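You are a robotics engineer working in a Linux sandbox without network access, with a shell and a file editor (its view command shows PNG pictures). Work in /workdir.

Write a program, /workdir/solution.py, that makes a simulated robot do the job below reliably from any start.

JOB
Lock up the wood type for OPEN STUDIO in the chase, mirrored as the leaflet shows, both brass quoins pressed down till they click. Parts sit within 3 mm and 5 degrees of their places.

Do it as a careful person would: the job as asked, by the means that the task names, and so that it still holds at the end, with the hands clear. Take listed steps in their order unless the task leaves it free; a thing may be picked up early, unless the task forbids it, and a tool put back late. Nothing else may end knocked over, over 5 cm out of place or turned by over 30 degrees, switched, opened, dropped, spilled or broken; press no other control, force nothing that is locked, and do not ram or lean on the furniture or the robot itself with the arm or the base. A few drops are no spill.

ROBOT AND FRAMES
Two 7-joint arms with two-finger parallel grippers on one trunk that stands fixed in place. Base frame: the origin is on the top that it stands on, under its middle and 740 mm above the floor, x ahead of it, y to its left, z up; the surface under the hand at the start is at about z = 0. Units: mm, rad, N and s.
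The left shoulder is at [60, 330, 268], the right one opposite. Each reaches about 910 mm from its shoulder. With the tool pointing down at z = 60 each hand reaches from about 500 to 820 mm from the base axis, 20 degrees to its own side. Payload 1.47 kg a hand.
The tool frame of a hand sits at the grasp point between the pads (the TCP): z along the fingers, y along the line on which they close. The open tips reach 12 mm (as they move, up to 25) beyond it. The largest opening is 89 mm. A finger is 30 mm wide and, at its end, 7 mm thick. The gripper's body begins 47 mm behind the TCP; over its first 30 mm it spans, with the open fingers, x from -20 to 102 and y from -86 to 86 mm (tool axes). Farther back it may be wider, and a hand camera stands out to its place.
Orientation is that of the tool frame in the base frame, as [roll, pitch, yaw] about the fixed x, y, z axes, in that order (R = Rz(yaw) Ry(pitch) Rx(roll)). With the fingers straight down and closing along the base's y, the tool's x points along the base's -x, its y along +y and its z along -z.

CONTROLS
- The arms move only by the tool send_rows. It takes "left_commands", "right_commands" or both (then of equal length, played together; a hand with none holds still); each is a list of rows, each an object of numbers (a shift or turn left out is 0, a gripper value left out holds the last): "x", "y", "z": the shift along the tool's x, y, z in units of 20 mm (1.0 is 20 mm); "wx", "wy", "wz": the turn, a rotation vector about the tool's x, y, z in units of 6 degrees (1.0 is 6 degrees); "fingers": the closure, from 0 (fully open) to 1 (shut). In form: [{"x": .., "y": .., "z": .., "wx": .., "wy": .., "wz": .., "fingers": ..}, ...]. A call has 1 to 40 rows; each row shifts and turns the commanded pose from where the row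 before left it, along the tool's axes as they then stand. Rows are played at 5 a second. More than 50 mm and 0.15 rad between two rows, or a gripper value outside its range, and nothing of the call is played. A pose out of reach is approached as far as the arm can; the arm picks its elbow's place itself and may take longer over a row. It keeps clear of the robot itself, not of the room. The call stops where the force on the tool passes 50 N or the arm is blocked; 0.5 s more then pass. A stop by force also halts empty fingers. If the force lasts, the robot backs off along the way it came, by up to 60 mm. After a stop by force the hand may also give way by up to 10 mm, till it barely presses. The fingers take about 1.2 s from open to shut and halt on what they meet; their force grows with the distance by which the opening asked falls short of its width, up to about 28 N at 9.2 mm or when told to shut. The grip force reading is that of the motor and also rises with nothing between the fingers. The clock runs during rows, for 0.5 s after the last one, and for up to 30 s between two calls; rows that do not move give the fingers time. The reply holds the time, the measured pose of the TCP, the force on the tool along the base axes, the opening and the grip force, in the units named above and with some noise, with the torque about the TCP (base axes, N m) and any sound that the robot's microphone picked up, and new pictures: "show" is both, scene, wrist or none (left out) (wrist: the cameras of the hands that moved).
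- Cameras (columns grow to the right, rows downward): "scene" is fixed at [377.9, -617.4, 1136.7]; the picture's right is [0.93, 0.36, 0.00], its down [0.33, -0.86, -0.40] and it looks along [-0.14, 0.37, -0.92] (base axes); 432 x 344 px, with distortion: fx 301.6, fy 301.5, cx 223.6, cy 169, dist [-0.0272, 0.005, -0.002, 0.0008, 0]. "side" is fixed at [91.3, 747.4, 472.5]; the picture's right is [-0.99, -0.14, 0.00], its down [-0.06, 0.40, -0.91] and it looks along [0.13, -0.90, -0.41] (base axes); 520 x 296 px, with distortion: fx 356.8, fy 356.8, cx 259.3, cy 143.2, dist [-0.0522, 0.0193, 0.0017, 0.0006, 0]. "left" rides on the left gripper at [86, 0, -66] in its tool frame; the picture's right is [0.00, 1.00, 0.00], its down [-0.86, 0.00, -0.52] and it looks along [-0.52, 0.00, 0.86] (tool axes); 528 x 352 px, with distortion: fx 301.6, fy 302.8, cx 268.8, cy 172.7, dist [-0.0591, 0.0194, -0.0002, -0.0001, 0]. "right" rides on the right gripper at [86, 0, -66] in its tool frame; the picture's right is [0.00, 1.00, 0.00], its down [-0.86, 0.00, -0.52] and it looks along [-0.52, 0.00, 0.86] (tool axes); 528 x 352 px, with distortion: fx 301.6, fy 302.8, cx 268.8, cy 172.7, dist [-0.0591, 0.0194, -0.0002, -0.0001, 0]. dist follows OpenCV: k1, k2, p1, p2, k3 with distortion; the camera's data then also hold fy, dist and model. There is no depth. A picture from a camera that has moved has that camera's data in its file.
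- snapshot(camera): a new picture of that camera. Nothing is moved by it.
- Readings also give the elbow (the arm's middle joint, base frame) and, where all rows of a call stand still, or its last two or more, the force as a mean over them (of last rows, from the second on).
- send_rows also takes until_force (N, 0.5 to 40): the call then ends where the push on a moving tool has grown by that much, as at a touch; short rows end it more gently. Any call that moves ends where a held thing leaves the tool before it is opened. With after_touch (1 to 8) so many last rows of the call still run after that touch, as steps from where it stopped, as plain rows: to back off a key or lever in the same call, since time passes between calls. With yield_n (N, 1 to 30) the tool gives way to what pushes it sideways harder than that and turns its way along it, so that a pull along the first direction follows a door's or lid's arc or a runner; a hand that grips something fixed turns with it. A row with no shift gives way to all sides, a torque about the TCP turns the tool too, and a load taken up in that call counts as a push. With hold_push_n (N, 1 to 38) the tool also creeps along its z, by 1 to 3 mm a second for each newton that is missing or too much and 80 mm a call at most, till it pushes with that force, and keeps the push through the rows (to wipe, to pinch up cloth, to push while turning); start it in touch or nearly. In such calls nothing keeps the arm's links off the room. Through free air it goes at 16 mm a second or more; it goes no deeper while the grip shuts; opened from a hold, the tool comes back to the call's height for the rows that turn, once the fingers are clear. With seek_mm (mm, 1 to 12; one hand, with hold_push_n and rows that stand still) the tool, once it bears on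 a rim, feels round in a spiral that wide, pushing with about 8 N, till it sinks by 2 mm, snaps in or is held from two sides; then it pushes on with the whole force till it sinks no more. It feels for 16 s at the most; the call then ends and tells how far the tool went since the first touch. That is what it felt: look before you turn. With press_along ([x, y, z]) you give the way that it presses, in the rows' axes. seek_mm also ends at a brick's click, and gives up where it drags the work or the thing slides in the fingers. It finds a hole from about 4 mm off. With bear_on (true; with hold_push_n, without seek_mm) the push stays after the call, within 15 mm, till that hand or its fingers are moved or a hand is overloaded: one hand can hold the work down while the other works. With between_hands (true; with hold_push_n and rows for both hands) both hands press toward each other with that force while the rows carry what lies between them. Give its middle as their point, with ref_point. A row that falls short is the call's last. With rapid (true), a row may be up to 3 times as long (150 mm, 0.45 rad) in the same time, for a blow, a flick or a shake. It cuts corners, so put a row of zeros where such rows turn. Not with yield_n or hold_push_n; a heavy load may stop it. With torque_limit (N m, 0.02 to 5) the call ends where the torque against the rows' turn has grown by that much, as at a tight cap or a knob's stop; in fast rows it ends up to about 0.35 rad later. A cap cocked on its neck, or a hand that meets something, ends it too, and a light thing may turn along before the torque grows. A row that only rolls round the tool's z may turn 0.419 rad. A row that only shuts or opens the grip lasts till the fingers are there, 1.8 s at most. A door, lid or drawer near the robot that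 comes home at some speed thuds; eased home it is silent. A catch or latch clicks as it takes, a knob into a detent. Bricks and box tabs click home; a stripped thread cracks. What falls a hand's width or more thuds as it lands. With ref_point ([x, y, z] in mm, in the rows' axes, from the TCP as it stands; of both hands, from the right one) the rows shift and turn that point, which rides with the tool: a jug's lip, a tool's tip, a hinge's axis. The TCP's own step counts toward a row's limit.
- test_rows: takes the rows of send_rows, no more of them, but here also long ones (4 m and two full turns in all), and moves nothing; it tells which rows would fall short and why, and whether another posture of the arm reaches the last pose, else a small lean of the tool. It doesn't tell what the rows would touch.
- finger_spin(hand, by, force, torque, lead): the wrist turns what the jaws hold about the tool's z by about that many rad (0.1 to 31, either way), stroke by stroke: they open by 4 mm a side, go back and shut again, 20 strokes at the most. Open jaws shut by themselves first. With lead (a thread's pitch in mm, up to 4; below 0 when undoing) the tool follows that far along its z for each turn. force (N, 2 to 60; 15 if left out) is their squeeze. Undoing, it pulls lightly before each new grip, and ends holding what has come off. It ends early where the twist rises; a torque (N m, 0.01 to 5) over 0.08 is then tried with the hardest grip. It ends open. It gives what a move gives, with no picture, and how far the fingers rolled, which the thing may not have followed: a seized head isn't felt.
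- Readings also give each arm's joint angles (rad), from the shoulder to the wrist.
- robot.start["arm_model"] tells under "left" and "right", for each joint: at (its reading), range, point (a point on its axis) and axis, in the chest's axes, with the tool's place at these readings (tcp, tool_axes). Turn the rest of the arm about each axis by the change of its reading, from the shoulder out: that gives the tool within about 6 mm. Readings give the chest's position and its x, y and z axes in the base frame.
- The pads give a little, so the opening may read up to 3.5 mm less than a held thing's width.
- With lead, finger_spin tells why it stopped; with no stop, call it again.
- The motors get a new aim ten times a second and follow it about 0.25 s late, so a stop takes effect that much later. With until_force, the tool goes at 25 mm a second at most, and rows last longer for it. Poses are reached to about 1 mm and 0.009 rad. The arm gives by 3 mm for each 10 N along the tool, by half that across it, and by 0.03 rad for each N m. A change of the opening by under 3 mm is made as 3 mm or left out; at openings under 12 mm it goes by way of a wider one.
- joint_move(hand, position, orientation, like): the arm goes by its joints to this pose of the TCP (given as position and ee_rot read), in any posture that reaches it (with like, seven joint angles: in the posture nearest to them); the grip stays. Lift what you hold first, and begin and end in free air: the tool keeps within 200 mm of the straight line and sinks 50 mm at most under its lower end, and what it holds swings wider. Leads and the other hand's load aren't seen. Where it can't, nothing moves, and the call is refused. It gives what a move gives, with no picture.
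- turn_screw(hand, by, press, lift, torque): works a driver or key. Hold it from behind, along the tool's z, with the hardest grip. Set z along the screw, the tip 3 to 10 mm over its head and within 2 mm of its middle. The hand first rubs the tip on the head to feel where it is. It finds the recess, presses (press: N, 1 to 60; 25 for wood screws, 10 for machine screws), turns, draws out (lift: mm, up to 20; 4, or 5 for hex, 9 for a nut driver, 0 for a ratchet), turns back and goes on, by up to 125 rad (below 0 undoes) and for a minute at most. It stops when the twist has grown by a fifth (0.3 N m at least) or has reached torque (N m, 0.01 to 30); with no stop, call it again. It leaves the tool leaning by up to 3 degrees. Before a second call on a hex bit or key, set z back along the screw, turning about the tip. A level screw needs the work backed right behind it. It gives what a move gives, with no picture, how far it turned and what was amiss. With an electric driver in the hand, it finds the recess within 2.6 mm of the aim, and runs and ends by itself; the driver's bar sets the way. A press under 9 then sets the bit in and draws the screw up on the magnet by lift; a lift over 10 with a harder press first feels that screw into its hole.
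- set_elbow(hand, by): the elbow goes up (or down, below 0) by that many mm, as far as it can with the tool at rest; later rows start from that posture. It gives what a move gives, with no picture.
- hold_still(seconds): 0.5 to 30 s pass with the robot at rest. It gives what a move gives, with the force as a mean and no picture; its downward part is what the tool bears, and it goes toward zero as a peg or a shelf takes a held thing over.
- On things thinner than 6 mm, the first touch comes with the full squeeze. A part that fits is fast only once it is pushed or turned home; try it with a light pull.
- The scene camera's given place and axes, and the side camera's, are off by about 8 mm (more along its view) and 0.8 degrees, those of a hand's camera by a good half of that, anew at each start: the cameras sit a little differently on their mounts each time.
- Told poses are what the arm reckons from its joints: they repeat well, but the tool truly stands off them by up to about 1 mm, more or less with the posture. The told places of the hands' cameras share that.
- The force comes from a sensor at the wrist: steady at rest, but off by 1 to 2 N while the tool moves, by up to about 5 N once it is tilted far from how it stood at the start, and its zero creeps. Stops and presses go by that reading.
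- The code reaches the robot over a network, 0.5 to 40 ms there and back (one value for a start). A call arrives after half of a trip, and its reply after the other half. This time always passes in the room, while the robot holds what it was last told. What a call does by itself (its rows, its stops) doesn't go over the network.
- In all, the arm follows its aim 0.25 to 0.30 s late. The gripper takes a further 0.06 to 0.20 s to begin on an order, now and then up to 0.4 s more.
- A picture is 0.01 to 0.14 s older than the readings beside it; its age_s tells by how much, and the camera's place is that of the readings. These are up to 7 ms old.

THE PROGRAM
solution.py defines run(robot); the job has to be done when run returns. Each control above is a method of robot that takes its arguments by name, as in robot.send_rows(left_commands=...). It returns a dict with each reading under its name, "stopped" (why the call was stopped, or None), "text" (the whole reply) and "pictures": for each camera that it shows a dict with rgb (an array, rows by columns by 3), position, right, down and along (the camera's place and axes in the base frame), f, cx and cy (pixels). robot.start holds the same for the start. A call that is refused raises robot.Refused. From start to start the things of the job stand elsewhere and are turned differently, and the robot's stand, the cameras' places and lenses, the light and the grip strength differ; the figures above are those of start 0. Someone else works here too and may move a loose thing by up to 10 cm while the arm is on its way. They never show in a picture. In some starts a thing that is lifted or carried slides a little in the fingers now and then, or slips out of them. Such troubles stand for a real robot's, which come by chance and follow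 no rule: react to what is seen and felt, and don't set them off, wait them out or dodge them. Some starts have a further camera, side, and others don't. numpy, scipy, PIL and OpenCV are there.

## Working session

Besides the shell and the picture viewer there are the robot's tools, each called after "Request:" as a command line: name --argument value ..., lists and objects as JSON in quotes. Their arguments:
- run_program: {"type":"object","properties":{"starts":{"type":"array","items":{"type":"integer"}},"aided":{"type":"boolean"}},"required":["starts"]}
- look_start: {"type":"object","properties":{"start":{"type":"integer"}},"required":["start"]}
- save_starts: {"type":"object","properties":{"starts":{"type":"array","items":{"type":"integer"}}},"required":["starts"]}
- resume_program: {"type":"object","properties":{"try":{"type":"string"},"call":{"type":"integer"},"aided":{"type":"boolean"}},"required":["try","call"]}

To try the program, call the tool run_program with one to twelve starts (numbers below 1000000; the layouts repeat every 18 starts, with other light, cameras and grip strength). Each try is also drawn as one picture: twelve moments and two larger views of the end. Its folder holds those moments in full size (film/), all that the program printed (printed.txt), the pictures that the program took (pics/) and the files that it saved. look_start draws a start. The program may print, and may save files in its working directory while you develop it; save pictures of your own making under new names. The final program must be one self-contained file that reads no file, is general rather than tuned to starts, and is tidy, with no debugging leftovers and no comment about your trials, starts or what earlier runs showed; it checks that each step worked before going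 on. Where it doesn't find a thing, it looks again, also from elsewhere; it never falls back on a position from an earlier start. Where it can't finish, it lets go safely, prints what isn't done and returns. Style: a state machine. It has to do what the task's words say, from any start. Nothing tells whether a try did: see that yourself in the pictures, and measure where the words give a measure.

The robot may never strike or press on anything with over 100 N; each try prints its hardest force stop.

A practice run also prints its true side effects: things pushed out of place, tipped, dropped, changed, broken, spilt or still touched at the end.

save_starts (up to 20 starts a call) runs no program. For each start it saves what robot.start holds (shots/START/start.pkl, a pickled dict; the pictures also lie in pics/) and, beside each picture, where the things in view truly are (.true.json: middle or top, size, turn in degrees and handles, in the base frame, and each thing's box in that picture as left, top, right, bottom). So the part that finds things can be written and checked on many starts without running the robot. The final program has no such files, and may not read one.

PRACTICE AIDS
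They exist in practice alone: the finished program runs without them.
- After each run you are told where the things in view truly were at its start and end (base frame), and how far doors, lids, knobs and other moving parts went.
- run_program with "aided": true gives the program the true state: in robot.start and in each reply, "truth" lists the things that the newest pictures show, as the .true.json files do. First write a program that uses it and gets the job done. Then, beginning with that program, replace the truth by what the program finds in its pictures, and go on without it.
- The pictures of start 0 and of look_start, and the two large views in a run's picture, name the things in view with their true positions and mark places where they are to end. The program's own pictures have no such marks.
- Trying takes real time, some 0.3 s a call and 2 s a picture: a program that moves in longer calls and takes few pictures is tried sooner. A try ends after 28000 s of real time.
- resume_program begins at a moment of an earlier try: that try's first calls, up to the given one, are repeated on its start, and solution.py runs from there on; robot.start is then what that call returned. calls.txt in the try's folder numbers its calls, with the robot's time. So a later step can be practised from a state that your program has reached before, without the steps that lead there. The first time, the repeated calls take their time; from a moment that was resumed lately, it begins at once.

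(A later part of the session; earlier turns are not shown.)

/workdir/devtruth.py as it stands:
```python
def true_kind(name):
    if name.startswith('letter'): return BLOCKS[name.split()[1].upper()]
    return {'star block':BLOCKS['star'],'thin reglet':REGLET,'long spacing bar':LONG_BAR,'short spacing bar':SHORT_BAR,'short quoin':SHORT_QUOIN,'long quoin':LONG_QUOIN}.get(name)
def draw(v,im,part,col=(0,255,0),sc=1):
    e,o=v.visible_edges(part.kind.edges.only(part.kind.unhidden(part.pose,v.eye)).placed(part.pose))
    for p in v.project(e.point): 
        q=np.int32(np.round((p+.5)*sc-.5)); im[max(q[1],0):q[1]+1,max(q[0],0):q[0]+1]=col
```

```bash
cd /workdir && cat src/e_arm.py; cat dry.py; cat build.sh
```

```text
# ------------------------------------------------------------------------------------ the arms

OPEN = 88.8
FINGER_HALF_WIDTH, PLATE, RIB = 15.0, 6.7, 13.3
DOWN = turn(Y, 180)
CAMERA = shift(86.5, 0, -66.5) @ turn(Z, 90) @ turn(X, -31.13)
ROW_SHIFT, ROW_TURN, ROWS_PER_CALL = 45.0, 0.14, 40
UPPER_ARM, FOREARM = np.array([52.5, 293.0]), np.array([-77.5, 342.6])
WRIST_BACK, WRIST_ASIDE, ARM_RADIUS = 247.0, 76.0, 55.0


class Trouble(Exception):
    """A step did not go as planned."""


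def tip_reach(opening):
    """How far the fingertips stand beyond the TCP."""
    return np.sqrt(55 ** 2 - (opening / 2 - 9) ** 2) - 30.04


def finger_boxes(opening):
    tip, boxes = tip_reach(opening), []
    for side in (1, -1):
        inner = side * opening / 2
        boxes += [Box.between((-FINGER_HALF_WIDTH, inner, tip - 42), (FINGER_HALF_WIDTH, inner + side * PLATE, tip)),
                  Box.between((-9, inner, tip - 44), (9, inner + side * RIB, tip - 8))]
    return boxes


def palm_boxes(opening):
    links = [Box.between((-18, side * opening / 2, -90), (18, side * (opening / 2 + 42), tip_reach(opening) - 44))
             for side in (1, -1)]
    return links + [Box.between((-20, -55, -77), (20, 55, -47)), Box.between((-38, -55, -160), (38, 55, -77)),
                    Box.between((20, -25, -95), (102, 25, -47))]


@lru_cache(maxsize=None)
def hand_points(opening, fine):
    return np.concatenate([box.surface(4 if fine else 15) for box in finger_boxes(opening)] +
                          [box.surface(12 if fine else 30) for box in palm_boxes(opening)])


def pointing(yaw, lean=0.0):
    """The tool pointing down; at yaw 0 its camera is toward the robot, and a lean above 0 raises the camera."""
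    return turn(Z, yaw) @ DOWN @ turn(Y, lean)


def solve_arm(shoulder, poses):
    """The elbow-up posture for each tool pose.

    Returns the joint angles (as of a right arm), points along the arm, and the margin to what it can't do.
    """
    poses = np.reshape(poses, (-1, 4, 4))
    along, closing = poses[:, :3, 2], poses[:, :3, 1]
    hub = poses[:, :3, 3] - WRIST_BACK * along - shoulder
    upper, fore = np.linalg.norm(UPPER_ARM), np.linalg.norm(FOREARM)
    aside = unit(hub * (1, 1, 0))
    for _ in range(14):
        wrist = hub - WRIST_ASIDE * aside
        out, span = unit(wrist * (1, 1, 0)), np.linalg.norm(wrist, axis=1)
        radius = (wrist * out).sum(1)
        slope = np.arctan2(radius, wrist[:, 2])
        rise = slope - np.arccos(np.clip((upper ** 2 + span ** 2 - fore ** 2) / (2 * upper * span), -1, 1))
        fall = slope + np.arccos(np.clip((fore ** 2 + span ** 2 - upper ** 2) / (2 * fore * span), -1, 1))
        pitch = fall - np.arctan2(*FOREARM)
        axis = np.sin(pitch)[:, None] * out + np.cos(pitch)[:, None] * Z
        hinge = unit(np.cross(axis, along))
        unsettled = np.linalg.norm(np.cross(hinge, -along) - aside, axis=1)
        aside = unit(0.4 * aside + np.cross(hinge, -along))
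    across, second = np.cross(Z, out), rise - np.arctan2(*UPPER_ARM)
    joints = np.degrees(np.stack([
        np.arctan2(out[:, 1], out[:, 0]), second, 0 * second, pitch - second,
        np.arctan2(-(hinge * np.cross(across, axis)).sum(1), (hinge * across).sum(1)),
        np.arccos(np.clip((axis * along).sum(1), -1, 1)),
        np.arctan2(-(closing * aside).sum(1), -(closing * hinge).sum(1))], 1))
    margin = np.min([(632 - span) / 3, (radius - 100) / 2, 150 - np.abs(joints[:, 0]), 177 - joints[:, 3],
                     110 - np.abs(joints[:, 4]), joints[:, 5] - 22, 160 - joints[:, 5], 165 - np.abs(joints[:, 6]),
                     60 - 2000 * unsettled], 0)
    elbow = upper * (np.sin(rise)[:, None] * out + np.cos(rise)[:, None] * Z)
    points = [hub + 70 * along, hub, wrist] + [wrist + share * (elbow - wrist) for share in (0.2, 0.4, 0.6, 0.8, 1)]
    return joints, shoulder + np.stack(points, 1), margin


def yaw_and_lean(pose):
    """Splits a tool's orientation into a yaw and the rotation vector of its lean, which turns with that yaw."""
    upright = Rotation.from_matrix((pose @ DOWN)[:3, :3])
    yaw = 2 * np.degrees(np.arctan2(*upright.as_quat()[2:]))
    return yaw, (Rotation.from_euler('z', -yaw, degrees=True) * upright).as_rotvec()


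def line(start, goal, step):
    """Poses along the straight way, no more than `step` apart."""
    count = int(np.ceil(max(distance(start, goal) / step, np.radians(angle_between(start, goal)) / ROW_TURN, 1e-3)))
    return [blend(start, goal, (k + 1) / count) for k in range(count)]


def rows_along(start, path):
    rows = []
    for before, pose in zip([start, *path], path):
        step = np.r_[(inverse(before) @ pose)[:3, 3] / 20, np.degrees(rotation_between(before, pose)) / 6]
        rows.append(dict(zip(('x', 'y', 'z', 'wx', 'wy', 'wz'), map(float, step))))
    return rows


class Hand:
    """One arm with its gripper and camera."""

    def __init__(self, robot, name):
        self.robot, self.name = robot, name
        self.side = 1 if name == 'left' else -1
        self.shoulder = np.add(robot.start['chest position'], robot.start['arm_model'][name]['point'][1])
        self.mount = CAMERA
        self.offset = np.zeros(3)   # from the told TCP to the true one, as the chase shows it
        self.load = None            # the part held, with its pose in the tool's frame
        self.parked = False
        self.read(robot.start)
        self.aim = self.told

    def read(self, reply):
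        self.reply = reply
        self.told = frame(Rotation.from_euler('xyz', reply[f'{self.name}_ee_rot']).as_matrix(),
                          reply[f'{self.name}_position'])
        self.width = float(np.clip(reply[f'{self.name}_width'], 0, OPEN))
        self.joints = np.degrees(reply[f'{self.name}_joint angles']) * np.resize([-self.side, 1], 7)

    @property
    def pose(self):
        return moved(self.told, self.offset)

    @property
    def target(self):
        """The commanded pose, from which the next row starts."""
        return moved(self.aim, self.offset)

    def margin(self, poses):
        return solve_arm(self.shoulder, poses)[2]

    def wind(self, poses):
        """How far the last joint stands turned at each pose."""
        return solve_arm(self.shoulder, poses)[0][:, 6]

    def sweep(self, start, vias, goal, wind=None):
        """Poses, a row apart, from start to goal by way of some points, with the wrist turning within its range."""
        stops = np.array([start[:3, 3], *vias, goal[:3, 3]])
        lengths = np.r_[0, np.cumsum(np.linalg.norm(np.diff(stops, axis=0), axis=1) + 1e-3)]
        share = np.linspace(0, 1, 301)
        points = np.stack([np.interp(share * lengths[-1], lengths, column) for column in stops.T], 1)
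        bearing = np.unwrap(heading(points - self.shoulder), period=360)
        winds = self.wind([start, goal])
        ends = []
        for pose, at, wound in zip((start, goal), bearing[[0, -1]], (winds[0] if wind is None else wind, winds[1])):
            yaw, lean = yaw_and_lean(pose)
            ends.append(np.r_[180 - wound + wrap(yaw - at - 180 + wound), lean])
        mixed = ends[0] + share[:, None] * (ends[1] - ends[0])
        turns = Rotation.from_euler('z', (bearing + mixed[:, 0])[:, None], degrees=True) * Rotation.from_rotvec(mixed[:, 1:])
        effort = np.r_[0, np.cumsum(np.maximum((turns[:-1].inv() * turns[1:]).magnitude() / ROW_TURN,
                                               np.linalg.norm(np.diff(points, axis=0), axis=1) / ROW_SHIFT) + 1e-9)]
        count = int(np.ceil(effort[-1] * 1.06))
        chosen = np.abs(effort - effort[-1] * np.arange(1, count + 1)[:, None] / count).argmin(1)
        return [frame(rotation, point) @ DOWN for rotation, point in zip(turns[chosen].as_matrix(), points[chosen])]

    def would_reach(self, path):
        """Asks the robot whether it can follow the path."""
        every = int(np.ceil(len(path) / ROWS_PER_CALL))
        rows = rows_along(self.target, path[::-1][::every][::-1])
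        return 'fall short' not in self.robot.test_rows(**{f'{self.name}_commands': rows})['text']

    def follow(self, path, opening=None, **options):
        """Plays a path, one pose a row, and tells whether it got to the end."""
        self.parked = False
        for first in range(0, len(path), ROWS_PER_CALL):
            piece = path[first:first + ROWS_PER_CALL]
            rows = rows_along(self.target, piece)
            if opening is not None:
                rows[0]['fingers'] = float(np.clip(1 - opening / OPEN, 0, 1))
            if first + ROWS_PER_CALL < len(path):
                settings = {name: value for name, value in options.items() if name != 'show'}
            else:
                settings = options
            self.read(self.robot.send_rows(**{f'{self.name}_commands': rows}, **settings))
            planned = moved(piece[-1], -self.offset)
            if self.reply['stopped'] or any('out of reach' in name for name in self.reply):
                self.aim = self.told
                return False
            if distance(planned, self.told) > 12 or angle_between(planned, self.told) > 4:
                self.aim = planned
                return False
            self.aim = blend(planned, self.told, min(1.0, 0.25 + distance(planned, self.aim) / 200))
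        return True

    def move(self, goal, step=ROW_SHIFT, **options):
        if not self.follow(line(self.target, goal, step), **options):
            raise Trouble(f'the {self.name} hand stopped on its way: {self.reply["stopped"] or "out of reach"}')

    def feel(self, goal, way, force, beyond=0.0, slow=0.0, step=0.5):
        """Goes that way to the goal and `beyond` it till it meets something, creeping over the last stretch.

        Returns how far short of the goal it ended. An early stop may be noise, so it has to come twice.
        """
        end, short, path = moved(goal, beyond * way), np.inf, []
        while True:
            start = path[-1] if path else self.target
            brake = blend(start, end, max(0.0, 1 - slow / max(distance(start, end), 1e-3)))
            self.follow(path + line(start, brake, 5) + line(brake, end, step), until_force=force)
            before, short = short, (goal - self.pose)[:3, 3] @ way
            if short < 1.5 or before - short < 1.2 or 'as was asked' not in (self.reply['stopped'] or ''):
                return short
            path = line(self.target, moved(self.target, min(4.0, short + beyond) * way), 0.6)

    def grip(self, opening):
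        self.follow([self.target], opening)

    def picture(self):
        """A new picture from the hand's camera, with the fingers marked as in the way."""
        if self.name not in (self.reply.get('pictures') or {}) or self.reply is self.robot.start:
            self.follow([self.target], show='wrist')
        view = self.view_of(self.reply['pictures'][self.name])
        self.reply = dict(self.reply, pictures={})
        return view

    def view_of(self, picture):
        opening = self.width + (2 if self.load else 0)
        boxes = finger_boxes(opening) + palm_boxes(opening)[:2]
        return View(picture, self.pose @ self.mount, [box.placed(self.pose) for box in boxes])

    def lift_elbow(self):
        """Raises the elbow, with the tool at rest, if it has sunk to one side."""
        sunk = solve_arm(self.shoulder, self.told)[1][0, -1, 2] - self.reply[f'{self.name}_elbow'][2]
        if sunk > 25:
            self.read(self.robot.set_elbow(hand=self.name, by=float(sunk)))
            self.aim = self.told

    def straighten(self):
        """Brings the elbow back over the arm if it has swung aside or the wrist has flipped."""
        if max(abs(self.joints[2]), abs(self.joints[4])) > 25:
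            like = np.radians(solve_arm(self.shoulder, self.told)[0][0] * np.resize([-self.side, 1], 7))
            try:
                self.read(self.robot.joint_move(
                    hand=self.name, position=self.told[:3, 3].tolist(), like=like.tolist(),
                    orientation=Rotation.from_matrix(self.told[:3, :3]).as_euler('xyz').tolist()))
                self.aim = self.told
            except self.robot.Refused:
                print(f'the {self.name} arm keeps its posture')

"""kinematic dry run of the planner over the layouts"""
from off import *
from devtruth import *
import devtruth, time, json, os
devtruth.__dict__.update({k:v for k,v in lib.__dict__.items() if k.isupper()})
def parkpose(h): return shift(*(h.shoulder*(1,1,0)+400*direction(68*h.side)+200*Z))@pointing(68*h.side+180)
def put(h,p): h.told=h.aim=p; h.joints=solve_arm(h.shoulder,p)[0][0]
def layout(n):
    j=Job(Fake(n)); b=j.bench; st=j.robot.start
    cache=f'v/lay{n}.pkl'
    if not os.path.exists(cache):
        views=[h.view_of(st['pictures'][h.name]) for h in j.hands]; fixed=[View(p) for k,p in st['pictures'].items() if k in('scene','side')]
        c=find_chase(views+fixed); pickle.dump((c,find_leaflet(views,c)),open(cache,'wb'))
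    b.chase,b.leaflet=pickle.load(open(cache,'rb')); b.seen[:]=True
    seen={}
    for f in glob.glob(f'shots/{n}/pics/*.true.json'):
        t=json.load(open(f)); t=t if isinstance(t,list) else t.get('things',t)
        for x in t: seen[(x['name'],tuple(x['centre']))]=x
    for x in seen.values():
        k=devtruth.true_kind(x['name'])
        if k is None: continue
        lie=turn(Z,x['yaw']) if k.glyph else turn(Z,x['yaw']-90)@(turn(Y,90) if k.stuff!='dark' else np.eye(4))
        b.loose.append(Part(k,shift(*x['centre'][:2],k.extent(lie)[2]/2)@lie,.9,.5))
    for h in j.hands: put(h,parkpose(h)); h.parked=True; h.width=OPEN
    return j
def go(j,h,goal,what):
    o=j.planner.other(h); put(o,parkpose(o)); o.parked=True
    z=TRAVEL_FLOOR+12-apply(h.target,hand_points(round(h.width),False))[:,2].min()-(12 if h.load else 0)*-1
    if z>0: put(h,moved(h.target,z*Z))
    r=j.planner.route(h,goal); put(h,goal); h.parked=False
    return '' if r else f' NOROUTE({what})'
def dry(n):
    j=layout(n); b=j.bench; pl=j.planner; out=[]
    for slot in b.slots:
        parts=[p for p in b.loose if p.kind is slot.kind]
        if not parts: out.append(f'{slot.kind.name}:-'); slot.part=Part(slot.kind,b.place_of(slot)); continue
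        part=parts[0]; txt=''
        for k in range(4):
            g=pl.grasp(slot,part)
            if g is None: txt+=f' NOGRASP{np.int32(part.middle[:2])}'; break
            h=g.hand; tool=part.pose@g.pose; txt+=h.name[0]+go(j,h,moved(tool,100*Z),'hover')
            put(h,moved(tool,60*Z)); h.width=g.width; h.load=Part(part.kind,inverse(g.pose)); b.loose.remove(part)
            if g.rest is not None:
                p=pl.spot(h,h.load,[g.rest],h.pose,slot)
                if p is None: txt+=' NOSPOT'; break
                txt+='a'+go(j,h,moved(p@g.pose,60*Z),'aside'); part=Part(part.kind,p); b.loose.append(part); h.load=None; h.width=OPEN; continue
            if g.to_hand_over:
                m=pl.meeting(h,slot)
                if m is None: txt+=' NOMEET'; break
                txt+='m'+go(j,h,m[0]@g.pose,'give'); t=m[1].hand
                txt+='' if pl.route(t,m[0]@m[1].pose@shift(z=-60)) else ' NOROUTE(take)'
                h.load=None; h.width=OPEN; h=t; put(h,m[0]@m[1].pose); h.load=Part(REGLET,inverse(m[1].pose)); h.width=12
            if slot.is_quoin: txt+=go(j,h,moved(slot.kind.nearest_alike(b.place_of(slot),b.place_of(slot))@inverse(h.load.pose),38*Z),'ins')[:0]; break
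            p=pl.set_down(h,slot)
            if p is None: txt+=' NOSETDOWN'; break
            txt+=go(j,h,moved(p@inverse(h.load.pose),38*Z),'in'); h.load=None; h.width=OPEN
            off=(p-b.place_of(slot))[:3,3]@b.chase[:3,:3]
            slot.part=Part(slot.kind,moved(b.place_of(slot),b.outward(slot.toward*(off@slot.toward))))
            r=pl.rake(slot.part,b.outward(slot.toward),-off@slot.toward)
            txt+=' NORAKE' if r is None else '/'+r[0].name[0].upper()+('' if r[1]==OPEN else 's')+go(j,r[0],moved(r[2],40*Z),'rake')
            break
        for h in j.hands: h.load=None; h.width=OPEN
        if part in b.loose: b.loose.remove(part)
        slot.part=Part(slot.kind,b.place_of(slot)); out.append(f'{slot.kind.name}:{txt}')
    print(n,np.int32(apply(b.chase,CHASE_MIDDLE)[:2]),' '.join(out),flush=True)
if __name__=='__main__':
    for n in map(int,sys.argv[1:]): dry(n)
#!/bin/bash
# build.sh [dev [stop [run call]]]
cd /workdir
python3 - "$@" <<'P'
import sys,glob,pickle,base64
text='\n\n\n'.join(open(f).read().strip('\n') for f in sorted(glob.glob('src/*.py')))+'\n'
open('lib.py','w').write(text)
res='None'
if len(sys.argv)>4:
    snaps=pickle.load(open(glob.glob('runs/%03d_start%s'%(int(sys.argv[3].partition(':')[0]),sys.argv[3].partition(':')[2] or '*'))[0]+'/snaps.pkl','rb')); n=int(sys.argv[4])
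    if n not in snaps: print('have',sorted(snaps)); sys.exit(1)
    res=repr((n,base64.b64encode(snaps[n]).decode()))
if len(sys.argv)>1: text+=open('dev.py').read().replace('__STOP__',sys.argv[2] if len(sys.argv)>2 else '0').replace('__RESUME__',res)
open('solution.py','w').write(text)
compile(text,'solution.py','exec')
P
```

```bash
cd /workdir && cat src/f_bench.py
```

```text
# ------------------------------------------------------------------------------------ what lies where

ROWS = (('star', 'O', 'P', 'E', 'N', 'star'), ('S', 'T', 'U', 'D', 'I', 'O'))


@dataclass(eq=False)
class Slot:
    """A place in the forme. Its part goes home `toward` what it bears on and `along` that into the corner."""
    kind: Kind
    pose: np.ndarray
    toward: np.ndarray
    along: np.ndarray
    part: Part = None
    locked: bool = False
    owed: tuple = ()    # the ways in which it is still to be pushed, however it looks
    pushes: int = 0
    tries: int = 0

    @property
    def is_quoin(self):
        return self.kind.stuff == 'brass'


def forme():
    """The leaflet's steps in their order; each row reads from right to left."""
    slots, y = [], 0.0
    for names, spacer in zip(ROWS, (REGLET, LONG_BAR)):
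        x = 0.0
        for name in names:
            width = BLOCKS[name].size[0]
            slots.append(Slot(BLOCKS[name], shift(x - width / 2, y - BLOCK_LENGTH / 2, BLOCK_HEIGHT / 2), Y, X))
            x -= width
        thickness, length, height = spacer.size
        x = -length
        slots.append(Slot(spacer, shift(x / 2, y - BLOCK_LENGTH - thickness / 2, height / 2) @ turn(Z, 90), Y, X))
        y -= BLOCK_LENGTH + thickness
    thickness, length, height = SHORT_BAR.size
    slots.append(Slot(SHORT_BAR, shift(x - thickness / 2, -length / 2, height / 2), X, Y))
    height = LONG_QUOIN.size[2]
    slots.append(Slot(LONG_QUOIN, shift(x / 2, (y - DEPTH) / 2, height / 2) @ turn(Z, 90), Y, X))
    slots.append(Slot(SHORT_QUOIN, shift((x - thickness - WIDTH) / 2, -length / 2, height / 2), X, Y))
    return slots


class Bench:
    """All that is known about the table and the things on it."""

    def __init__(self, hands):
        self.hands = hands
        self.chase = self.leaflet = None
        self.slots = forme()
        self.loose = []
        self.leads = []         # places where something showed that could not be made out
        self.mishaps = []       # places where a part fell
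        self.fallen = set()     # kinds that may lie any way up
        self.stands = [Column((0, 0), 72, 1200)]
        for hand in hands:
            self.stands += [Column(hand.shoulder, 64, 25), Column(hand.shoulder, 50, 320)]
        low, high = TABLE.bounds()
        self.cells = np.stack(np.meshgrid(np.arange(low[0] + 20, high[0], 30), np.arange(low[1] + 20, high[1], 30), [10]),
                              -1).reshape(-1, 3)
        self.seen = np.zeros(len(self.cells), bool)
        self.curiosity = np.ones(len(self.cells))

    def place_of(self, slot):
        return self.chase @ slot.pose

    def outward(self, way):
        """A direction in the chase as the base frame has it."""
        return self.chase[:3, :3] @ way

    def error(self, slot, part=None):
        """The offset (chase axes) and the turn by which a part, by default its own, stands off a slot."""
        place = self.place_of(slot)
        pose = slot.kind.nearest_alike((part or slot.part).pose, place)
        return (pose - place)[:3, 3] @ self.chase[:3, :3], angle_between(pose, place)

    def parts(self):
        return self.loose + [slot.part for slot in self.slots if slot.part]

    def tall_things(self):
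        leaflet = [] if self.leaflet is None else [Box(self.leaflet @ box.pose, box.half + 4) for box in LEAFLET]
        return self.stands + leaflet

    def ironwork(self):
        return [] if self.chase is None else [box.placed(self.chase) for box in WALLS + LUGS + [STONE]]

    def on_stone(self, point):
        return STONE.placed(self.chase).gap(point * (1, 1, 0) + STONE_HEIGHT / 2 * Z) < 0

    def nearby(self, points):
        """Whether points lie on the piece of the table that belongs to the job."""
        off = np.linalg.norm(points - apply(self.chase, CHASE_MIDDLE), axis=-1)
        return (off < 630) & (TABLE.gap(points * (1, 1, 0) - Z) < 0)

    def fixed_screens(self, with_stone):
        """What may hide a part from a camera, other parts aside."""
        leaflet = [] if self.leaflet is None else [box.placed(self.leaflet) for box in LEAFLET]
        posts = [Box(stand.pose, stand.half * (0.8, 0.8, 1)) for stand in self.stands]
        iron = [Box(box.pose, box.half - 0.3) for box in self.ironwork()]
        return leaflet + posts + (iron if with_stone else iron[:-1])

    def screens(self, point, without=None):
        """What may hide a part that lies at this point from a camera."""
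        return self.fixed_screens(not self.on_stone(point)) + [p.body for p in self.parts() if p is not without]

    def obstacles(self, without=None):
        ground = Box(TABLE.pose, TABLE.half + (900, 900, 0))
        return [ground] + self.tall_things() + self.ironwork() + [p.box for p in self.parts() if p is not without]

    def align(self, hand, view, extra=()):
        """Corrects the hand's own idea of where it is by the chase in its picture."""
        screens = [box.placed(self.chase) for box in WALLS + LUGS] + [part.body for part in self.parts()] + list(extra)
        spread = np.array([1.0, 1.0, 1e-3, 1e-5, 1e-5, 1e-5])
        pose, support, count = fit_pose([view], CHASE_EDGES, self.chase, spread, (3, 2, 1.5, 1), screens)
        if support > 0.5 and count > 50 and view.grain(apply(pose, CHASE_MIDDLE)) < 1.0:
            change = (self.chase - pose)[:3, 3]
            hand.offset = hand.offset + change
            view.pose = moved(view.pose, change)
            view.screens = [box.placed(shift(*change)) for box in view.screens]

    def track(self, view, part, starts=(), possible=lambda fit: True):
        """Follows a known part into a new picture, from its last pose or else from other starts.

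        Returns None where too little of it is in sight.
        """
        kind, screens = part.kind, self.screens(part.middle, part)
        if in_sight(view, kind, part.pose, screens, -2) < 0.6 or view.grain(part.middle) > 1.9:
            return None
        reach = max(2.0, (1.5 + 2 * part.grain) / view.grain(part.middle))
        best = Part(kind, part.pose)
        for start in [part.pose, *starts]:
            fit = match([view], kind, start, FLAT, (reach, 0.7 * reach, 0.5 * reach, 1.5, 1), screens)
            if possible(fit) and fit.score - 0.003 * distance(fit.pose, part.pose) > best.score:
                best = fit
            if kind.glyph and best.score > SURE:
                break
        return best

    def observe(self, view, focus=None):
        """Brings the loose parts up to date from a picture. The part in focus is made out anew."""
        for part in list(self.loose):
            around = itertools.product((-4, 0, 4), repeat=2) if part is focus else ()
            fit = self.track(view, part, [shift(x, y) @ part.pose for x, y in around if x or y])
            if fit is None:
                continue
            if fit.score > UNLIKE and (part is focus or fit.doubt < 0.8 * part.doubt):
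                fit = self.review(view, part, fit)
            if fit.score < (LIKELY if part is focus else UNLIKE):
                self.lose(part)
            elif part is focus or fit.score > LIKELY and \
                    (fit.doubt < part.doubt or distance(fit.pose, part.pose) > 3 + 3 * fit.doubt):
                vars(part).update(vars(fit))
        self.discover(view)
        self.leads = [lead for lead in self.leads if all(part.box.gap(lead) > 8 for part in self.parts())]
        corners = self.cells[:, None] + 35 * np.array([X, Y, -X, -Y])
        clear = view.shows(self.cells, self.fixed_screens(False)) & view.shows(corners).all(1)
        self.seen |= clear & (view.grain(self.cells) < 1.6)

    def review(self, view, part, fit):
        """The best account of what lies where a part was tracked to, be it another part or a longer one."""
        screens, ground = self.screens(part.middle, part), fit.box.bounds()[0][2]
        width, length, _ = fit.kind.extent(turn(Z, -yaw_of(fit.pose)) @ fit.pose)
        footprint = shift(*fit.middle[:2], ground) @ turn(Z, yaw_of(fit.pose))
        for larger, *size, whole in self.footprints(view, ground, part):
            if whole and size[1] > max(width, length) + 10 and distance(larger, footprint) < size[1] / 3:
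                options = identify(view, larger, *size, self.fallen, screens)
                if options and options[0].score > LIKELY:
                    return options[0]
        return max([fit] + identify(view, footprint, width, length, self.fallen, screens), key=lambda one: one.score)

    def footprints(self, view, ground, without=None):
        """The footprints on the table or on the stone that nothing known accounts for."""
        parts = [part.body for part in self.parts() if part is not without]
        raised = ground > STONE_HEIGHT / 2
        screens = self.fixed_screens(not raised)
        return [(footprint, width, length, whole)
                for footprint, width, length, whole in footprints(view, ground, view.covered(screens + parts, 3), screens)
                if view.grain(footprint[:3, 3]) < 1.9 and width > 6 and length < 260
                and self.nearby(footprint[:3, 3]) and self.on_stone(footprint[:3, 3]) == raised]

    def discover(self, view):
        """Adds the parts that show in a picture for the first time."""
        for ground in (0.0, STONE_HEIGHT) if self.astray() else (0.0,):
            for footprint, width, length, whole in self.footprints(view, ground):
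                options = identify(view, footprint, width, length, self.fallen, self.screens(footprint[:3, 3]))
                if options and options[0].score > (LIKELY if whole else SURE):
                    self.loose.append(options[0])
                elif all(np.linalg.norm(lead - footprint[:3, 3]) > 40 for lead in self.leads):
                    self.leads.append(footprint[:3, 3] + 8 * Z)

    def surplus(self, kind):
        """How many more parts of a kind are known than the forme needs."""
        held = [hand.load for hand in self.hands if hand.load]
        return sum(part.kind is kind for part in self.parts() + held) - sum(slot.kind is kind for slot in self.slots)

    def astray(self):
        """The kinds of which a part has fallen and is not yet found."""
        return [kind for kind in self.fallen if self.surplus(kind) < 0]

    def lose(self, part):
        """Forgets where a part is and wants its surroundings looked at again."""
        self.loose = [other for other in self.loose if other is not part]
        for slot in self.slots:
            if slot.part is part:
                slot.part, slot.locked = None, False
        near = np.linalg.norm((self.cells - part.middle)[:, :2], axis=1) < 150
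        self.seen &= ~near
        self.curiosity[near] = 8

    def drop(self, part):
        """Notes that a part has fallen or tipped over about here."""
        self.lose(part)
        self.fallen.add(part.kind)
        self.mishaps.append(part.middle * (1, 1, 0) + (10 + STONE_HEIGHT * self.on_stone(part.middle)) * Z)

    def fill(self, slot, part):
        """Notes that a part stands in its slot or only a push away from it."""
        self.loose = [other for other in self.loose if other is not part]
        slot.part, slot.pushes = part, 0
        slot.owed = dict(wood=(slot.toward,), dark=(slot.along, slot.toward), brass=())[slot.kind.stuff]
        self.settle(slot)

    def within_a_push(self, slot, part):
        offset, angle = self.error(slot, part)
        farthest = (2, 2) if slot.is_quoin else (40, 25)
        return angle < 12 and abs(offset[2]) < 2 and \
            all(-3 < -offset @ way < most for way, most in zip((slot.toward, slot.along), farthest))

    def settle(self, slot):
        """Takes a slot's part back to where it bears on its neighbours, if it seems to be beyond that."""
        beyond = np.maximum(self.error(slot)[0], 0) * (1, 1, 0)
        slot.part.pose = moved(slot.part.pose, -self.outward(beyond))

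    def check_forme(self, view, focus=None):
        """Brings the parts in the chase up to date from a picture. Tells whether it showed the one in focus."""
        shown = False
        for slot in self.slots:
            if slot.part is None or not (slot is focus or slot.kind.glyph):
                continue
            place = slot.kind.nearest_alike(self.place_of(slot), slot.part.pose)
            gaps = itertools.product((0, 4, 9, 15), (0, 4)) if slot is focus else [(0, 0)]
            fit = self.track(view, slot.part, [moved(place, -self.outward(a * slot.toward + b * slot.along)) for a, b in gaps],
                             lambda one: ((one.pose - place)[:3, 3] @ self.chase[:3, :2]).max() < 2)
            if fit and fit.grain < 1.0 and fit.score > (LIKELY if slot.kind.glyph else UNLIKE):
                vars(slot.part).update(vars(fit))
                self.settle(slot)
                shown |= slot is focus
        return shown

    def free_spots(self, kind, without=None):
        """Middles of the patches of table that were seen empty."""
        things = [thing for thing in self.obstacles(without)[1:]]
        room = np.min([thing.gap(self.cells) for thing in things] +
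                      [np.linalg.norm(self.cells - lead, axis=1) - 40 for lead in self.leads], 0)
        reach = kind.size[1] / 2 + 30
        inland = self.nearby(self.cells[:, None] + (reach + 60) * np.array([X, Y, -X, -Y])).all(1)
        return self.cells[self.seen & inland & (room > reach)] * (1, 1, 0)


def yaw_of(pose):
    """The heading of the first of a part's axes that lies level."""
    return heading(pose[:3, int(abs(pose[2, 0]) > 0.7)])


def levelled(pose):
    """The way a part lies, squared to the base axes."""
    rotation = (turn(Z, -yaw_of(pose)) @ pose)[:3, :3]
    options = Rotation.create_group('O').as_matrix()
    return frame(options[np.argmax((options * rotation).sum((1, 2)))])
```

```bash
cd /workdir && cat src/d_finding.py; cat dev.py
```

```text
# ------------------------------------------------------------------------------------ finding things

TABLE = Box.between((-30, -870, -40), (770, 870, 0))
SURE, LIKELY, UNLIKE = 0.8, 0.7, 0.5    # scores of a match
HUES = dict(dark=(10, 34), wood=(37, 56), brass=(44, 90))


@dataclass(eq=False)
class Part:
    """A part as last seen. `score` says how well it matched, `grain` is that picture's mm per pixel."""
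    kind: Kind
    pose: np.ndarray
    score: float = 0.0
    grain: float = 9.0
    whole: bool = False     # none of it was hidden

    @property
    def doubt(self):
        """How easily it may have been taken for another part."""
        return self.grain + 2 * (not self.whole)

    @property
    def middle(self):
        return self.pose[:3, 3]

    @property
    def box(self):
        return self.kind.box.placed(self.pose)

    @property
    def body(self):
        return self.kind.body.placed(self.pose)


def window_round(view, box, border):
    """The first pixel and the one past the last of the picture's piece that holds the box."""
    pixels = view.project(box.corners())
    return (np.clip(np.int32(pixels.min(0)) - border, 0, view.size),
            np.clip(np.int32(pixels.max(0)) + border + 1, 0, view.size))


def drawing(view, kind, pose, low, high):
    """The part drawn into a piece of the picture: a layer each for ground, letter face, letter flanks and sides."""
    eye = apply(inverse(pose), view.eye)
    faces = [face for face in kind.faces if np.cross(face[1] - face[0], face[2] - face[1]) @ (eye - face[0]) > 0]
    labels = np.zeros(3 * (high - low)[::-1], np.uint8)
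    for label, face in enumerate(faces, 3):
        view.paint(labels, [apply(pose, face)], label, low, 3)
    body, facing = labels > 0, eye[2] > kind.size[2] / 2
    for depth in np.linspace(RELIEF, 0, 4) if kind.glyph else ():
        rings = [apply(pose, np.c_[ring, np.full(len(ring), kind.size[2] / 2 - depth)]) for ring in kind.glyph]
        relief = np.zeros_like(labels)
        view.paint(relief, rings, 1, low, 3)
        labels[(relief > 0) & (facing | ~body)] = 1 if facing and depth == 0 else 2
    return np.stack([cv2.resize(np.uint8(labels == label) * 255, tuple(high - low), interpolation=cv2.INTER_AREA)
                     for label in range(3 + len(faces))], -1) / np.float32(255)


def likeness(view, kind, pose, screens=()):
    """How much of the picture round this pose the part's faces explain, each with one colour, from 0 to 1."""
    low, high = window_round(view, kind.box.placed(pose), 5)
    if (high - low < 12).any():
        return 0.0
    layers = drawing(view, kind, pose, low, high)
    outline = layers[..., 0] < 0.5
    use = cv2.dilate(np.uint8(outline), np.ones((9, 9))) > 0
    core = apply(pose, kind.core)
    for screen in itertools.chain(view.screens, screens):
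        mask = np.zeros(use.shape, np.uint8)
        view.paint_box(mask, screen, low)
        if mask.any():
            use &= (cv2.dilate(mask, np.ones((3, 3))) == 0) | (outline & ~screen.hides(core, view.eye).any())
    if (use & outline).sum() < 60:
        return 0.0
    window = np.s_[low[1]:high[1], low[0]:high[0]]
    rgb, chromas = view.rgb[window][use], view.chroma[window][use]
    lengthwise = np.argwhere(use)[:, ::-1] @ np.diff(view.project(apply(pose, [-Y, Y])), axis=0)[0]
    shading = np.vander((lengthwise - lengthwise.mean()) / (lengthwise.std() + 1e-6), 3 if kind.size[1] > 100 else 1)
    # A plain part among neighbours has little ground round it to stand out from: grey makes up for that.
    lacking = 0 if kind.glyph else max(0, int(0.3 * use.sum()) - (use & ~outline).sum())
    total = unexplained = 0.0
    for blur, seen, weight in (1.0, rgb.mean(1, keepdims=True), 0), (1.4, 1.5 * np.diff(rgb, axis=1), lacking):
        drawn = cv2.GaussianBlur(layers, (0, 0), blur)[use]
        basis = (drawn[:, :, None] * shading[:, None]).reshape(len(drawn), -1)
        total += (seen.mean(0) ** 2).sum() * weight / (1 + weight / len(seen))
        seen = seen - shading @ np.linalg.lstsq(shading, seen, rcond=None)[0]
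        colours = np.linalg.solve(basis.T @ basis + 0.05 * np.eye(basis.shape[1]), basis.T @ seen)
        unexplained += ((seen - basis @ colours) ** 2).sum()
        total += (seen ** 2).sum() + 9 * len(seen)
    matter = drawn[:, 3:].sum(1) ** 4
    chroma = matter @ chromas / max(matter.sum(), 1e-6)
    least, most = HUES[kind.stuff]
    off_hue = max(least - heading(chroma), heading(chroma) - most)
    fitting = ramp(chroma.sum(), 0.08, 0.2) * (1 - 0.4 * ramp(off_hue, 0, 10))
    if kind.glyph and drawn[:, 1].max() > 0.7:
        ink = drawn[:, 1] ** 4 @ chromas / (drawn[:, 1] ** 4).sum()
        fitting *= 0.6 + 0.4 * ramp(ink[0] - chroma[0] if kind.name == 'star' else (chroma - ink).sum(), 0, 0.08)
    return fitting * (1 - unexplained / total)


def in_sight(view, kind, pose, screens, rim):
    """The share of a part's top, widened by a rim, that the picture shows."""
    up = np.abs(pose[2, :3]) == np.abs(pose[2, :3]).max()
    top = Box(pose @ shift(*up * np.sign(pose[2, :3]) * kind.size / 2), ~up * (kind.size / 2 + rim))
    return view.shows(top.surface(7), screens).mean()


def match(views, kind, pose, spread, reaches, screens=(), axes=np.eye(4)):
    """Fits a part to the pictures from a pose near the true one."""
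    pose, support, count = fit_pose(views, kind.edges, pose, spread, reaches, screens, axes, kind.unhidden)
    look = np.mean([likeness(view, kind, pose, screens) for view in views])
    return Part(kind, pose, 0.7 * look + 0.3 * support if count >= 20 else 0.0,
                min(view.grain(pose[:3, 3]) for view in views),
                any(in_sight(view, kind, pose, screens, 4) > 0.97 for view in views))


def match_held(view, tool, load, behind):
    """Finds a part in the jaws, which let it slide along the pads and turn about the closing line."""
    kind, open_view = load.kind, copy.copy(view)
    open_view.screens = []
    low, high = window_round(view, Box(tool @ shift(*load.middle), kind.extent(load.pose) / 2 + (14, 0, 12)), 3)
    window = np.s_[low[1]:high[1], low[0]:high[0]]
    reward = np.where(open_view.covered(behind, 2)[window], 0.3, 1.0)
    # The hand's shadow and the glare on brass leave little colour.
    tinge = view.warm[window] if kind.glyph else ramp(view.chroma[window].sum(2), 0, 0.16) * (1 - view.red[window])

    def evidence(pose, warm=None):
        """How far the colours within the part's outline speak for it; at best, if none are given."""
        layers = drawing(view, kind, pose, low, high)
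        matter, letter = layers[..., 3:].sum(2), layers[..., 1:3].sum(2)
        if warm is None:
            return (reward * matter + 0.4 * letter).sum() + 1
        stain = warm * (kind.name != 'star')
        return (matter * (reward * warm - (1 - warm)) + letter * (0.4 - 1.4 * stain)).sum()

    def fit(change, spread, reaches):
        pose, support, count = fit_pose([open_view], kind.edges, tool @ change @ load.pose, spread, reaches,
                                        axes=tool, sieve=kind.unhidden)
        share = evidence(pose, tinge) / max(expected, evidence(pose))
        pose = inverse(tool) @ pose
        doubt = np.abs(pose - load.pose)[:3, 3] @ (0.02, 0, 0.005) + 0.004 * angle_between(pose, load.pose)
        return Part(kind, pose, 0.7 * share + 0.3 * support - doubt if count >= 20 else 0.0, view.grain(tool[:3, 3]))

    expected = evidence(tool @ load.pose)
    best = fit(np.eye(4), SAGGING, (3, 2, 1.5, 1, 1))
    for x, z, angle in itertools.product((0, 5, -5), (0, 4, 8), (0, 12, -12, 28, -28)):
        if best.score < SURE:
            other = fit(shift(x, 0, z) @ turn(Y, angle), SLIDING if x else SAGGING, (6, 4, 3, 2, 1.5, 1))
            best = max(best, other, key=lambda part: part.score)
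    return best


def footprints(view, ground, ignored, screens, step=1.5):
    """Rectangles (pose, width, length) of the wood or brass things that stand on a level, and if each is seen whole."""
    rim = view.at_height(rectangle(0, 0, *view.size), ground)[:, :2]
    low = np.maximum(np.maximum(rim.min(0), view.eye[:2] - 500), TABLE.corners().min(0)[:2])
    high = np.minimum(np.minimum(rim.max(0), view.eye[:2] + 500), TABLE.corners().max(0)[:2])
    if (high - low < 20).any():
        return []
    grid = np.stack(np.meshgrid(*(np.arange(a, b, step) for a, b in zip(low, high)), [ground]), -1)[:, :, 0]
    warm = np.float32(view.warm * ~ignored)
    blind = np.float32(view.covered(screens))
    disc = cv2.getStructuringElement(cv2.MORPH_ELLIPSE, (7, 7))
    standing, unseen = np.ones(grid.shape[:2], np.uint8), np.zeros(grid.shape[:2], np.uint8)
    for height in (1, 8, 15):
        pixels = view.project(grid + height * Z)
        out = ~view.inside(pixels, 1) | (view.sample(pixels, blind) > 0.5)
        standing &= cv2.morphologyEx(np.uint8((view.sample(pixels, warm) > 0.4) & ~out), cv2.MORPH_CLOSE, disc)
        unseen |= out
    unseen = cv2.dilate(unseen, disc)
    count, labels, stats, _ = cv2.connectedComponentsWithStats(standing)
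    found = []
    for label in np.flatnonzero(stats[1:, cv2.CC_STAT_AREA] * step ** 2 > 170) + 1:
        cells = labels == label
        centre, (width, length), angle = cv2.minAreaRect(np.float32(grid[cells][:, :2]))
        if width > length:
            width, length, angle = length, width, angle + 90
        halo = 4 * view.grain(np.array([*centre, ground])) - step
        found.append((shift(*centre, ground) @ turn(Z, angle), width - halo, length - halo, not unseen[cells].any()))
    return found


def identify(view, footprint, width, length, fallen=(), screens=()):
    """The parts that could stand on this footprint, the best match first. Kinds in `fallen` may lie any way up."""
    reach = max(2.5, 4 / view.grain(footprint[:3, 3]))
    options = []
    for kind in KINDS:
        for rest in kind.rests if kind in fallen else kind.rests[:1 if kind.glyph else 2]:
            tried = []
            for yaw in (0, 90, 180, 270):
                lie = turn(Z, yaw) @ rest
                across, along, height = kind.extent(lie)
                if abs(width - across) < 10 and abs(length - along) < 12 and \
                        all(angle_between(kind.nearest_alike(lie, other), other) > 1 for other in tried):
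                    tried.append(lie)
                    options.append(match([view], kind, footprint @ shift(z=height / 2) @ lie, FLAT,
                                         (reach, 2, 1.2), screens))
    return sorted(options, key=lambda part: -part.score)


def find_chase(views):
    """The chase's rough pose from its red head bar, or None."""
    best, pose = 0.0, None
    for view in views:
        count, labels, stats, _ = cv2.connectedComponentsWithStats(np.uint8((view.red > 0.9) & (view.rgb[..., 0] > 70)))
        for label in np.flatnonzero(stats[1:, cv2.CC_STAT_AREA] > 40) + 1:
            points = view.at_height(np.argwhere(labels == label)[:, ::-1], STONE_HEIGHT + WALL_HEIGHT)
            centre, (width, length), angle = cv2.minAreaRect(np.float32(points[:, :2]))
            if width > length:
                width, length, angle = length, width, angle + 90
            if abs(length - WIDTH) > 25 or not 8 < width < 40 or TABLE.gap(np.array([*centre, 0])) > 0:
                continue
            for yaw in (angle + 90, angle - 90):
                guess = shift(*centre, STONE_HEIGHT) @ turn(Z, yaw) @ shift(WIDTH / 2, -WALL / 2)
                guess, support, seen = fit_pose([view], CHASE_EDGES, guess, LOOSE, (5, 4, 3, 2, 1.5, 1))
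                worth = (support - 0.35) * seen / np.linalg.norm(view.eye - guess[:3, 3])
                if worth > best:
                    best, pose = worth, shift(*guess[:2, 3], STONE_HEIGHT) @ turn(Z, heading(guess[:2, 0]))
    return pose


def find_leaflet(views, chase):
    """The pose of the leaflet that stands beyond the chase's head, or None."""
    edges = SHEET_EDGES.only(SHEET_EDGES.first[:, 2] > 0.1)
    inner, outer = (edges.point[::2] + k * edges.second[::2] for k in (-5, 9))
    ahead = chase @ shift(-WIDTH / 2, 0, -STONE_HEIGHT) @ turn(Z, 90)
    grid = np.stack(np.meshgrid(np.arange(50, 260, 7), np.arange(-200, 200, 7), [0]), -1).reshape(-1, 1, 3)
    lights = [np.where(view.covered([STONE.placed(chase)], 2), np.nan, np.log(cv2.blur(view.rgb[..., 2], (3, 3)) + 8))
              for view in views]
    best, pose = -np.inf, None
    for yaw in range(-20, 21, 2):
        total = 0
        for view, light in zip(views, lights):
            a, b = (view.project(apply(ahead, grid + apply(turn(Z, yaw), ring))) for ring in (inner, outer))
            contrast = np.nan_to_num(np.clip(view.sample(a, light) - view.sample(b, light), -0.3, 0.3) - 0.1)
            total = total + (contrast * view.inside(a) * view.inside(b)).sum(1)
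        if total.max() > best:
            best, pose = total.max(), ahead @ shift(*grid[total.argmax(), 0]) @ turn(Z, yaw)
    return fit_pose(views, SHEET_EDGES, pose, FLAT, (6, 4, 3, 3))[0] if best > 2 else None


def calibrate(shots, chase):
    """A hand camera's pose on its tool and the chase's pose, from (view, tool pose) pairs that show the chase."""
    sightings = []
    for view, tool in shots:
        guess = find_chase([view])
        guess = chase if guess is None else guess
        walls = [box.placed(guess) for box in WALLS + LUGS]
        pose = fit_pose([view], CHASE_EDGES, guess, LOOSE, (6, 4, 3, 2))[0]
        for reaches in (3, 2, 1.5), (1.5, 1, 1):
            pose, support, count = fit_pose([view], CHASE_EDGES, pose, FREE, reaches, walls)
            walls = [box.placed(pose) for box in WALLS + LUGS]
        edges, outline = view.visible_edges(CHASE_EDGES.placed(pose), walls)
        pixel, normal, offset, strength = view.find_edges(edges, outline, 1.5)
        good = (strength > 0.4) & (np.abs(offset) < 1.2)
        if support > 0.5 and good.sum() > 80:
            sightings.append((view, tool, apply(inverse(pose), edges.point[good]), normal[good],
                              (pixel + normal * offset[:, None])[good]))
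    if len(sightings) < 3:
        return None

    def unpack(x):
        return CAMERA @ twist(x[:6]), chase @ twist([x[6], x[7], 0, 0, 0, x[8]])

    def misfit(x):
        mount, pose = unpack(x)
        slack = x[9:].reshape(-1, 3)
        errors = [x[:3] / 8, x[3:6] / 0.015, x[9:] / 0.25]
        for (view, tool, points, normal, pixel), own in zip(sightings, slack):
            view.pose = moved(tool, own) @ mount
            errors.append(((view.project(apply(pose, points)) - pixel) * normal).sum(1) / 0.7)
        return np.concatenate(errors)

    return unpack(least_squares(misfit, np.zeros(9 + 3 * len(sightings)), loss='soft_l1', x_scale='jac').x)



# ================================================================== development hooks
import pickle, time, traceback, copy
np.set_printoptions(precision=1, suppress=True, linewidth=200)
STOP_AFTER = __STOP__
MOST_TROUBLES = 12
def true_kind(name):
    if name.startswith('letter'): return BLOCKS[name.split()[1].upper()]
    return {'star block':BLOCKS['star'],'thin reglet':REGLET,'long spacing bar':LONG_BAR,'short spacing bar':SHORT_BAR,'short quoin':SHORT_QUOIN,'long quoin':LONG_QUOIN}.get(name)
class Spy:
    def __init__(s, robot):
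        s.r, s.start, s.Refused, s.n, s.clock, s.pics = robot, robot.start, robot.Refused, 0, 0, 0
    def __getattr__(s, name):
        def call(**kw):
            s.n += 1
            out = getattr(s.r, name)(**kw)
            s.clock = out.get('clock', s.clock); s.pics += len(out.get('pictures') or {})
            if name == 'test_rows':
                if 'fall short' in out['text']: print(f'    #{s.n} test:', out['text'][:260])
                return out
            odd = {k: v for k, v in out.items() if k not in s.start and k not in ('truth', 'taken') and 'mean force' not in k and 'joints allow' not in k and 'stopped in' not in k and 'stops so far' not in k}
            h = next((k[:-9] for k in kw if k.endswith('_commands')), kw.get('hand'))
            if out.get('stopped') or odd or name in ('joint_move', 'set_elbow'):
                print(f'    #{s.n} {name} {h} t={s.clock:.1f} at {out.get(f"{h}_position")} F {out.get(f"{h}_contact_force")} w {out.get(f"{h}_width")}', (out.get('stopped') or '').replace('the force on the tool changed by as much as was asked','TOUCH').split('; the commanded')[0][:200], odd or '', np.degrees(out[f'{h}_joint angles']).round() if name != 'send_rows' else '')
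            return out
        return call
def _wrap_state(name):
    f = getattr(Job, name)
    def g(self):
        t = time.process_time()
        print(f'#{self.robot.n} t={self.robot.clock:.0f} {name.upper()} {self.slot.kind.name if self.slot else ""} [{self.hand.name}]') if name != 'choose' else None
        if name == 'choose' and STOP_AFTER and self.bench.slots[STOP_AFTER - 1].part and self.way_home(self.bench.slots[STOP_AFTER - 1]) is None: return State.DONE
        if name == 'choose': snap(self)
        out = f(self)
        if name == 'calibrate':
            print('  chase', apply(self.bench.chase, CHASE_MIDDLE), round(heading(self.bench.chase[:2, 1]), 2), 'leaflet', self.bench.leaflet[:2, 3], round(heading(self.bench.leaflet[:2, 0]), 1))
            for h in self.hands: print('  mount', (inverse(CAMERA) @ h.mount)[:3, 3], np.degrees(rotation_between(CAMERA, h.mount)), 'offset', h.offset)
        if name in ('calibrate', 'search'):
            print('  loose', ' '.join(f'{p.kind.name}({p.middle[0]:.0f},{p.middle[1]:.0f}):{p.score:.2f}' for p in self.bench.loose), 'leads', [np.int32(l[:2]).tolist() for l in self.bench.leads])
        if name == 'approach' and self.grasp:
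            p, g_ = self.part, self.grasp
            print(f'  {p.kind.name} at {p.middle} up {p.pose[2,:3]} score {p.score:.2f} {g_.hand.name} w{g_.width} o{g_.opening} lean {np.degrees(np.arccos(-(p.pose@g_.pose)[2,2])):.0f} rest {g_.rest is not None} q {g_.hand.joints.round()} -> {out.name}')
        if name in ('push_home', 'press', 'inspect'):
            print('  forme', ' '.join(f'{s.kind.name}({e[0]:.1f},{e[1]:.1f},{a:.1f}|{s.part.score:.2f})' for s in self.bench.slots[:None] if s.part and (name == 'inspect' or s in self.bench.slots[max(0, self.bench.slots.index(self.slot) - 2):]) for e, a in [self.bench.error(s)]), 'off', self.hand.offset)
        if time.process_time() - t > 6: print(f'  cpu {time.process_time() - t:.1f}')
        return out
    setattr(Job, name, g)
for _s in State:
    if _s is not State.DONE: _wrap_state(_s.name.lower())
_measure = Job.measure_load
def _m(self, hand, view):
    before = hand.load.pose
    _measure(self, hand, view)
    LOG[-1]['measured'] = hand.load.pose
    print(f'  in hand {hand.load.kind.name} moved {(hand.load.pose - before)[:3, 3]} turned {np.degrees(Rotation.from_matrix(hand.load.pose[:3,:3] @ before[:3,:3].T).as_rotvec())} score {hand.load.score:.2f} w {hand.width}')
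Job.measure_load = _m
LOG = []
_picture = Hand.picture
def _p(self):
    view = _picture(self)
    b = JOB.bench
    LOG.append(dict(n=self.robot.n, hand=self.name, pose=view.pose, tool=self.pose, width=self.width, load=self.load and (self.load.kind.name, self.load.pose), chase=b.chase, leaflet=b.leaflet,
                    loose=[(p.kind.name, p.pose, p.score, p.grain) for p in b.loose], slots=[s.part and (s.part.pose, s.part.score, s.part.grain) for s in b.slots], fallen=[k.name for k in b.fallen], seen=b.seen.copy(), joints=self.joints, truth=self.reply.get('truth')))
    return view
Hand.picture = _p
import builtins
_OUT = []
def print(*a, **k):
    _OUT.append(' '.join(map(str, a)))
_follow = Hand.follow
TRACE = []
def _f(self, path, opening=None, **o):
    a = self.told
    ok = _follow(self, path, opening, **o)
    TRACE.append((self.robot.n, self.name, len(path), opening, o, a, moved(path[-1], -self.offset), self.told, ok, self.reply[f'{self.name}_contact_force'], self.width, self.reply['text'] if ('sound' in self.reply['text'] or 'click' in self.reply['text'] or 'thud' in self.reply['text'] or not ok) else ''))
    return ok
Hand.follow = _f
import io, base64
class _P(pickle.Pickler):
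    def persistent_id(s, o): return ('kind', o.name) if isinstance(o, Kind) else ('robot',) if isinstance(o, Spy) else None
class _U(pickle.Unpickler):
    def persistent_load(s, i): return {k.name: k for k in KINDS}[i[1]] if i[0] == 'kind' else s.spy
    def find_class(s, m, n): return globals()[n] if n in ('Job', 'Hand', 'Bench', 'Planner', 'Part', 'Slot', 'Box', 'Column', 'Grasp') else super().find_class(m, n)
SNAPS = {}
RESUME = __RESUME__
def snap(job):
    import sys, types
    m = sys.modules.setdefault(Job.__module__, types.ModuleType(Job.__module__))
    for c in (Job, Hand, Bench, Planner, Part, Slot, Box, Column, Grasp): setattr(m, c.__name__, c)
    keep = [h.reply for h in job.hands]
    for h in job.hands: h.reply = {k: v for k, v in h.reply.items() if k not in ('pictures', 'truth')}
    f = io.BytesIO(); _P(f).dump(job); SNAPS[job.robot.n] = f.getvalue()
    for h, r in zip(job.hands, keep): h.reply = r
def run(robot):
    global JOB
    t = time.time(); spy = Spy(robot)
    if RESUME:
        u = _U(io.BytesIO(base64.b64decode(RESUME[1]))); u.spy = spy; JOB = u.load(); spy.n = RESUME[0]; JOB.troubles = 0
        Job.locate = lambda self: State.CHOOSE
    else: JOB = Job(spy)
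    try: JOB.run()
    except Exception: print(traceback.format_exc())
    pickle.dump(LOG, open('log.pkl', 'wb')); pickle.dump(TRACE, open('trace.pkl', 'wb')); pickle.dump(SNAPS, open('snaps.pkl', 'wb'))
    open('out.txt', 'w').write('\n'.join(_OUT) + '\n')
    for l in [l for l in _OUT if l[:1] not in '# '][:14]: builtins.print(l[:160])
    builtins.print(f'END calls {spy.n} pics {spy.pics} clock {spy.clock:.0f} wall {time.time() - t:.0f} cpu {time.process_time():.0f} troubles {JOB.troubles}')
```

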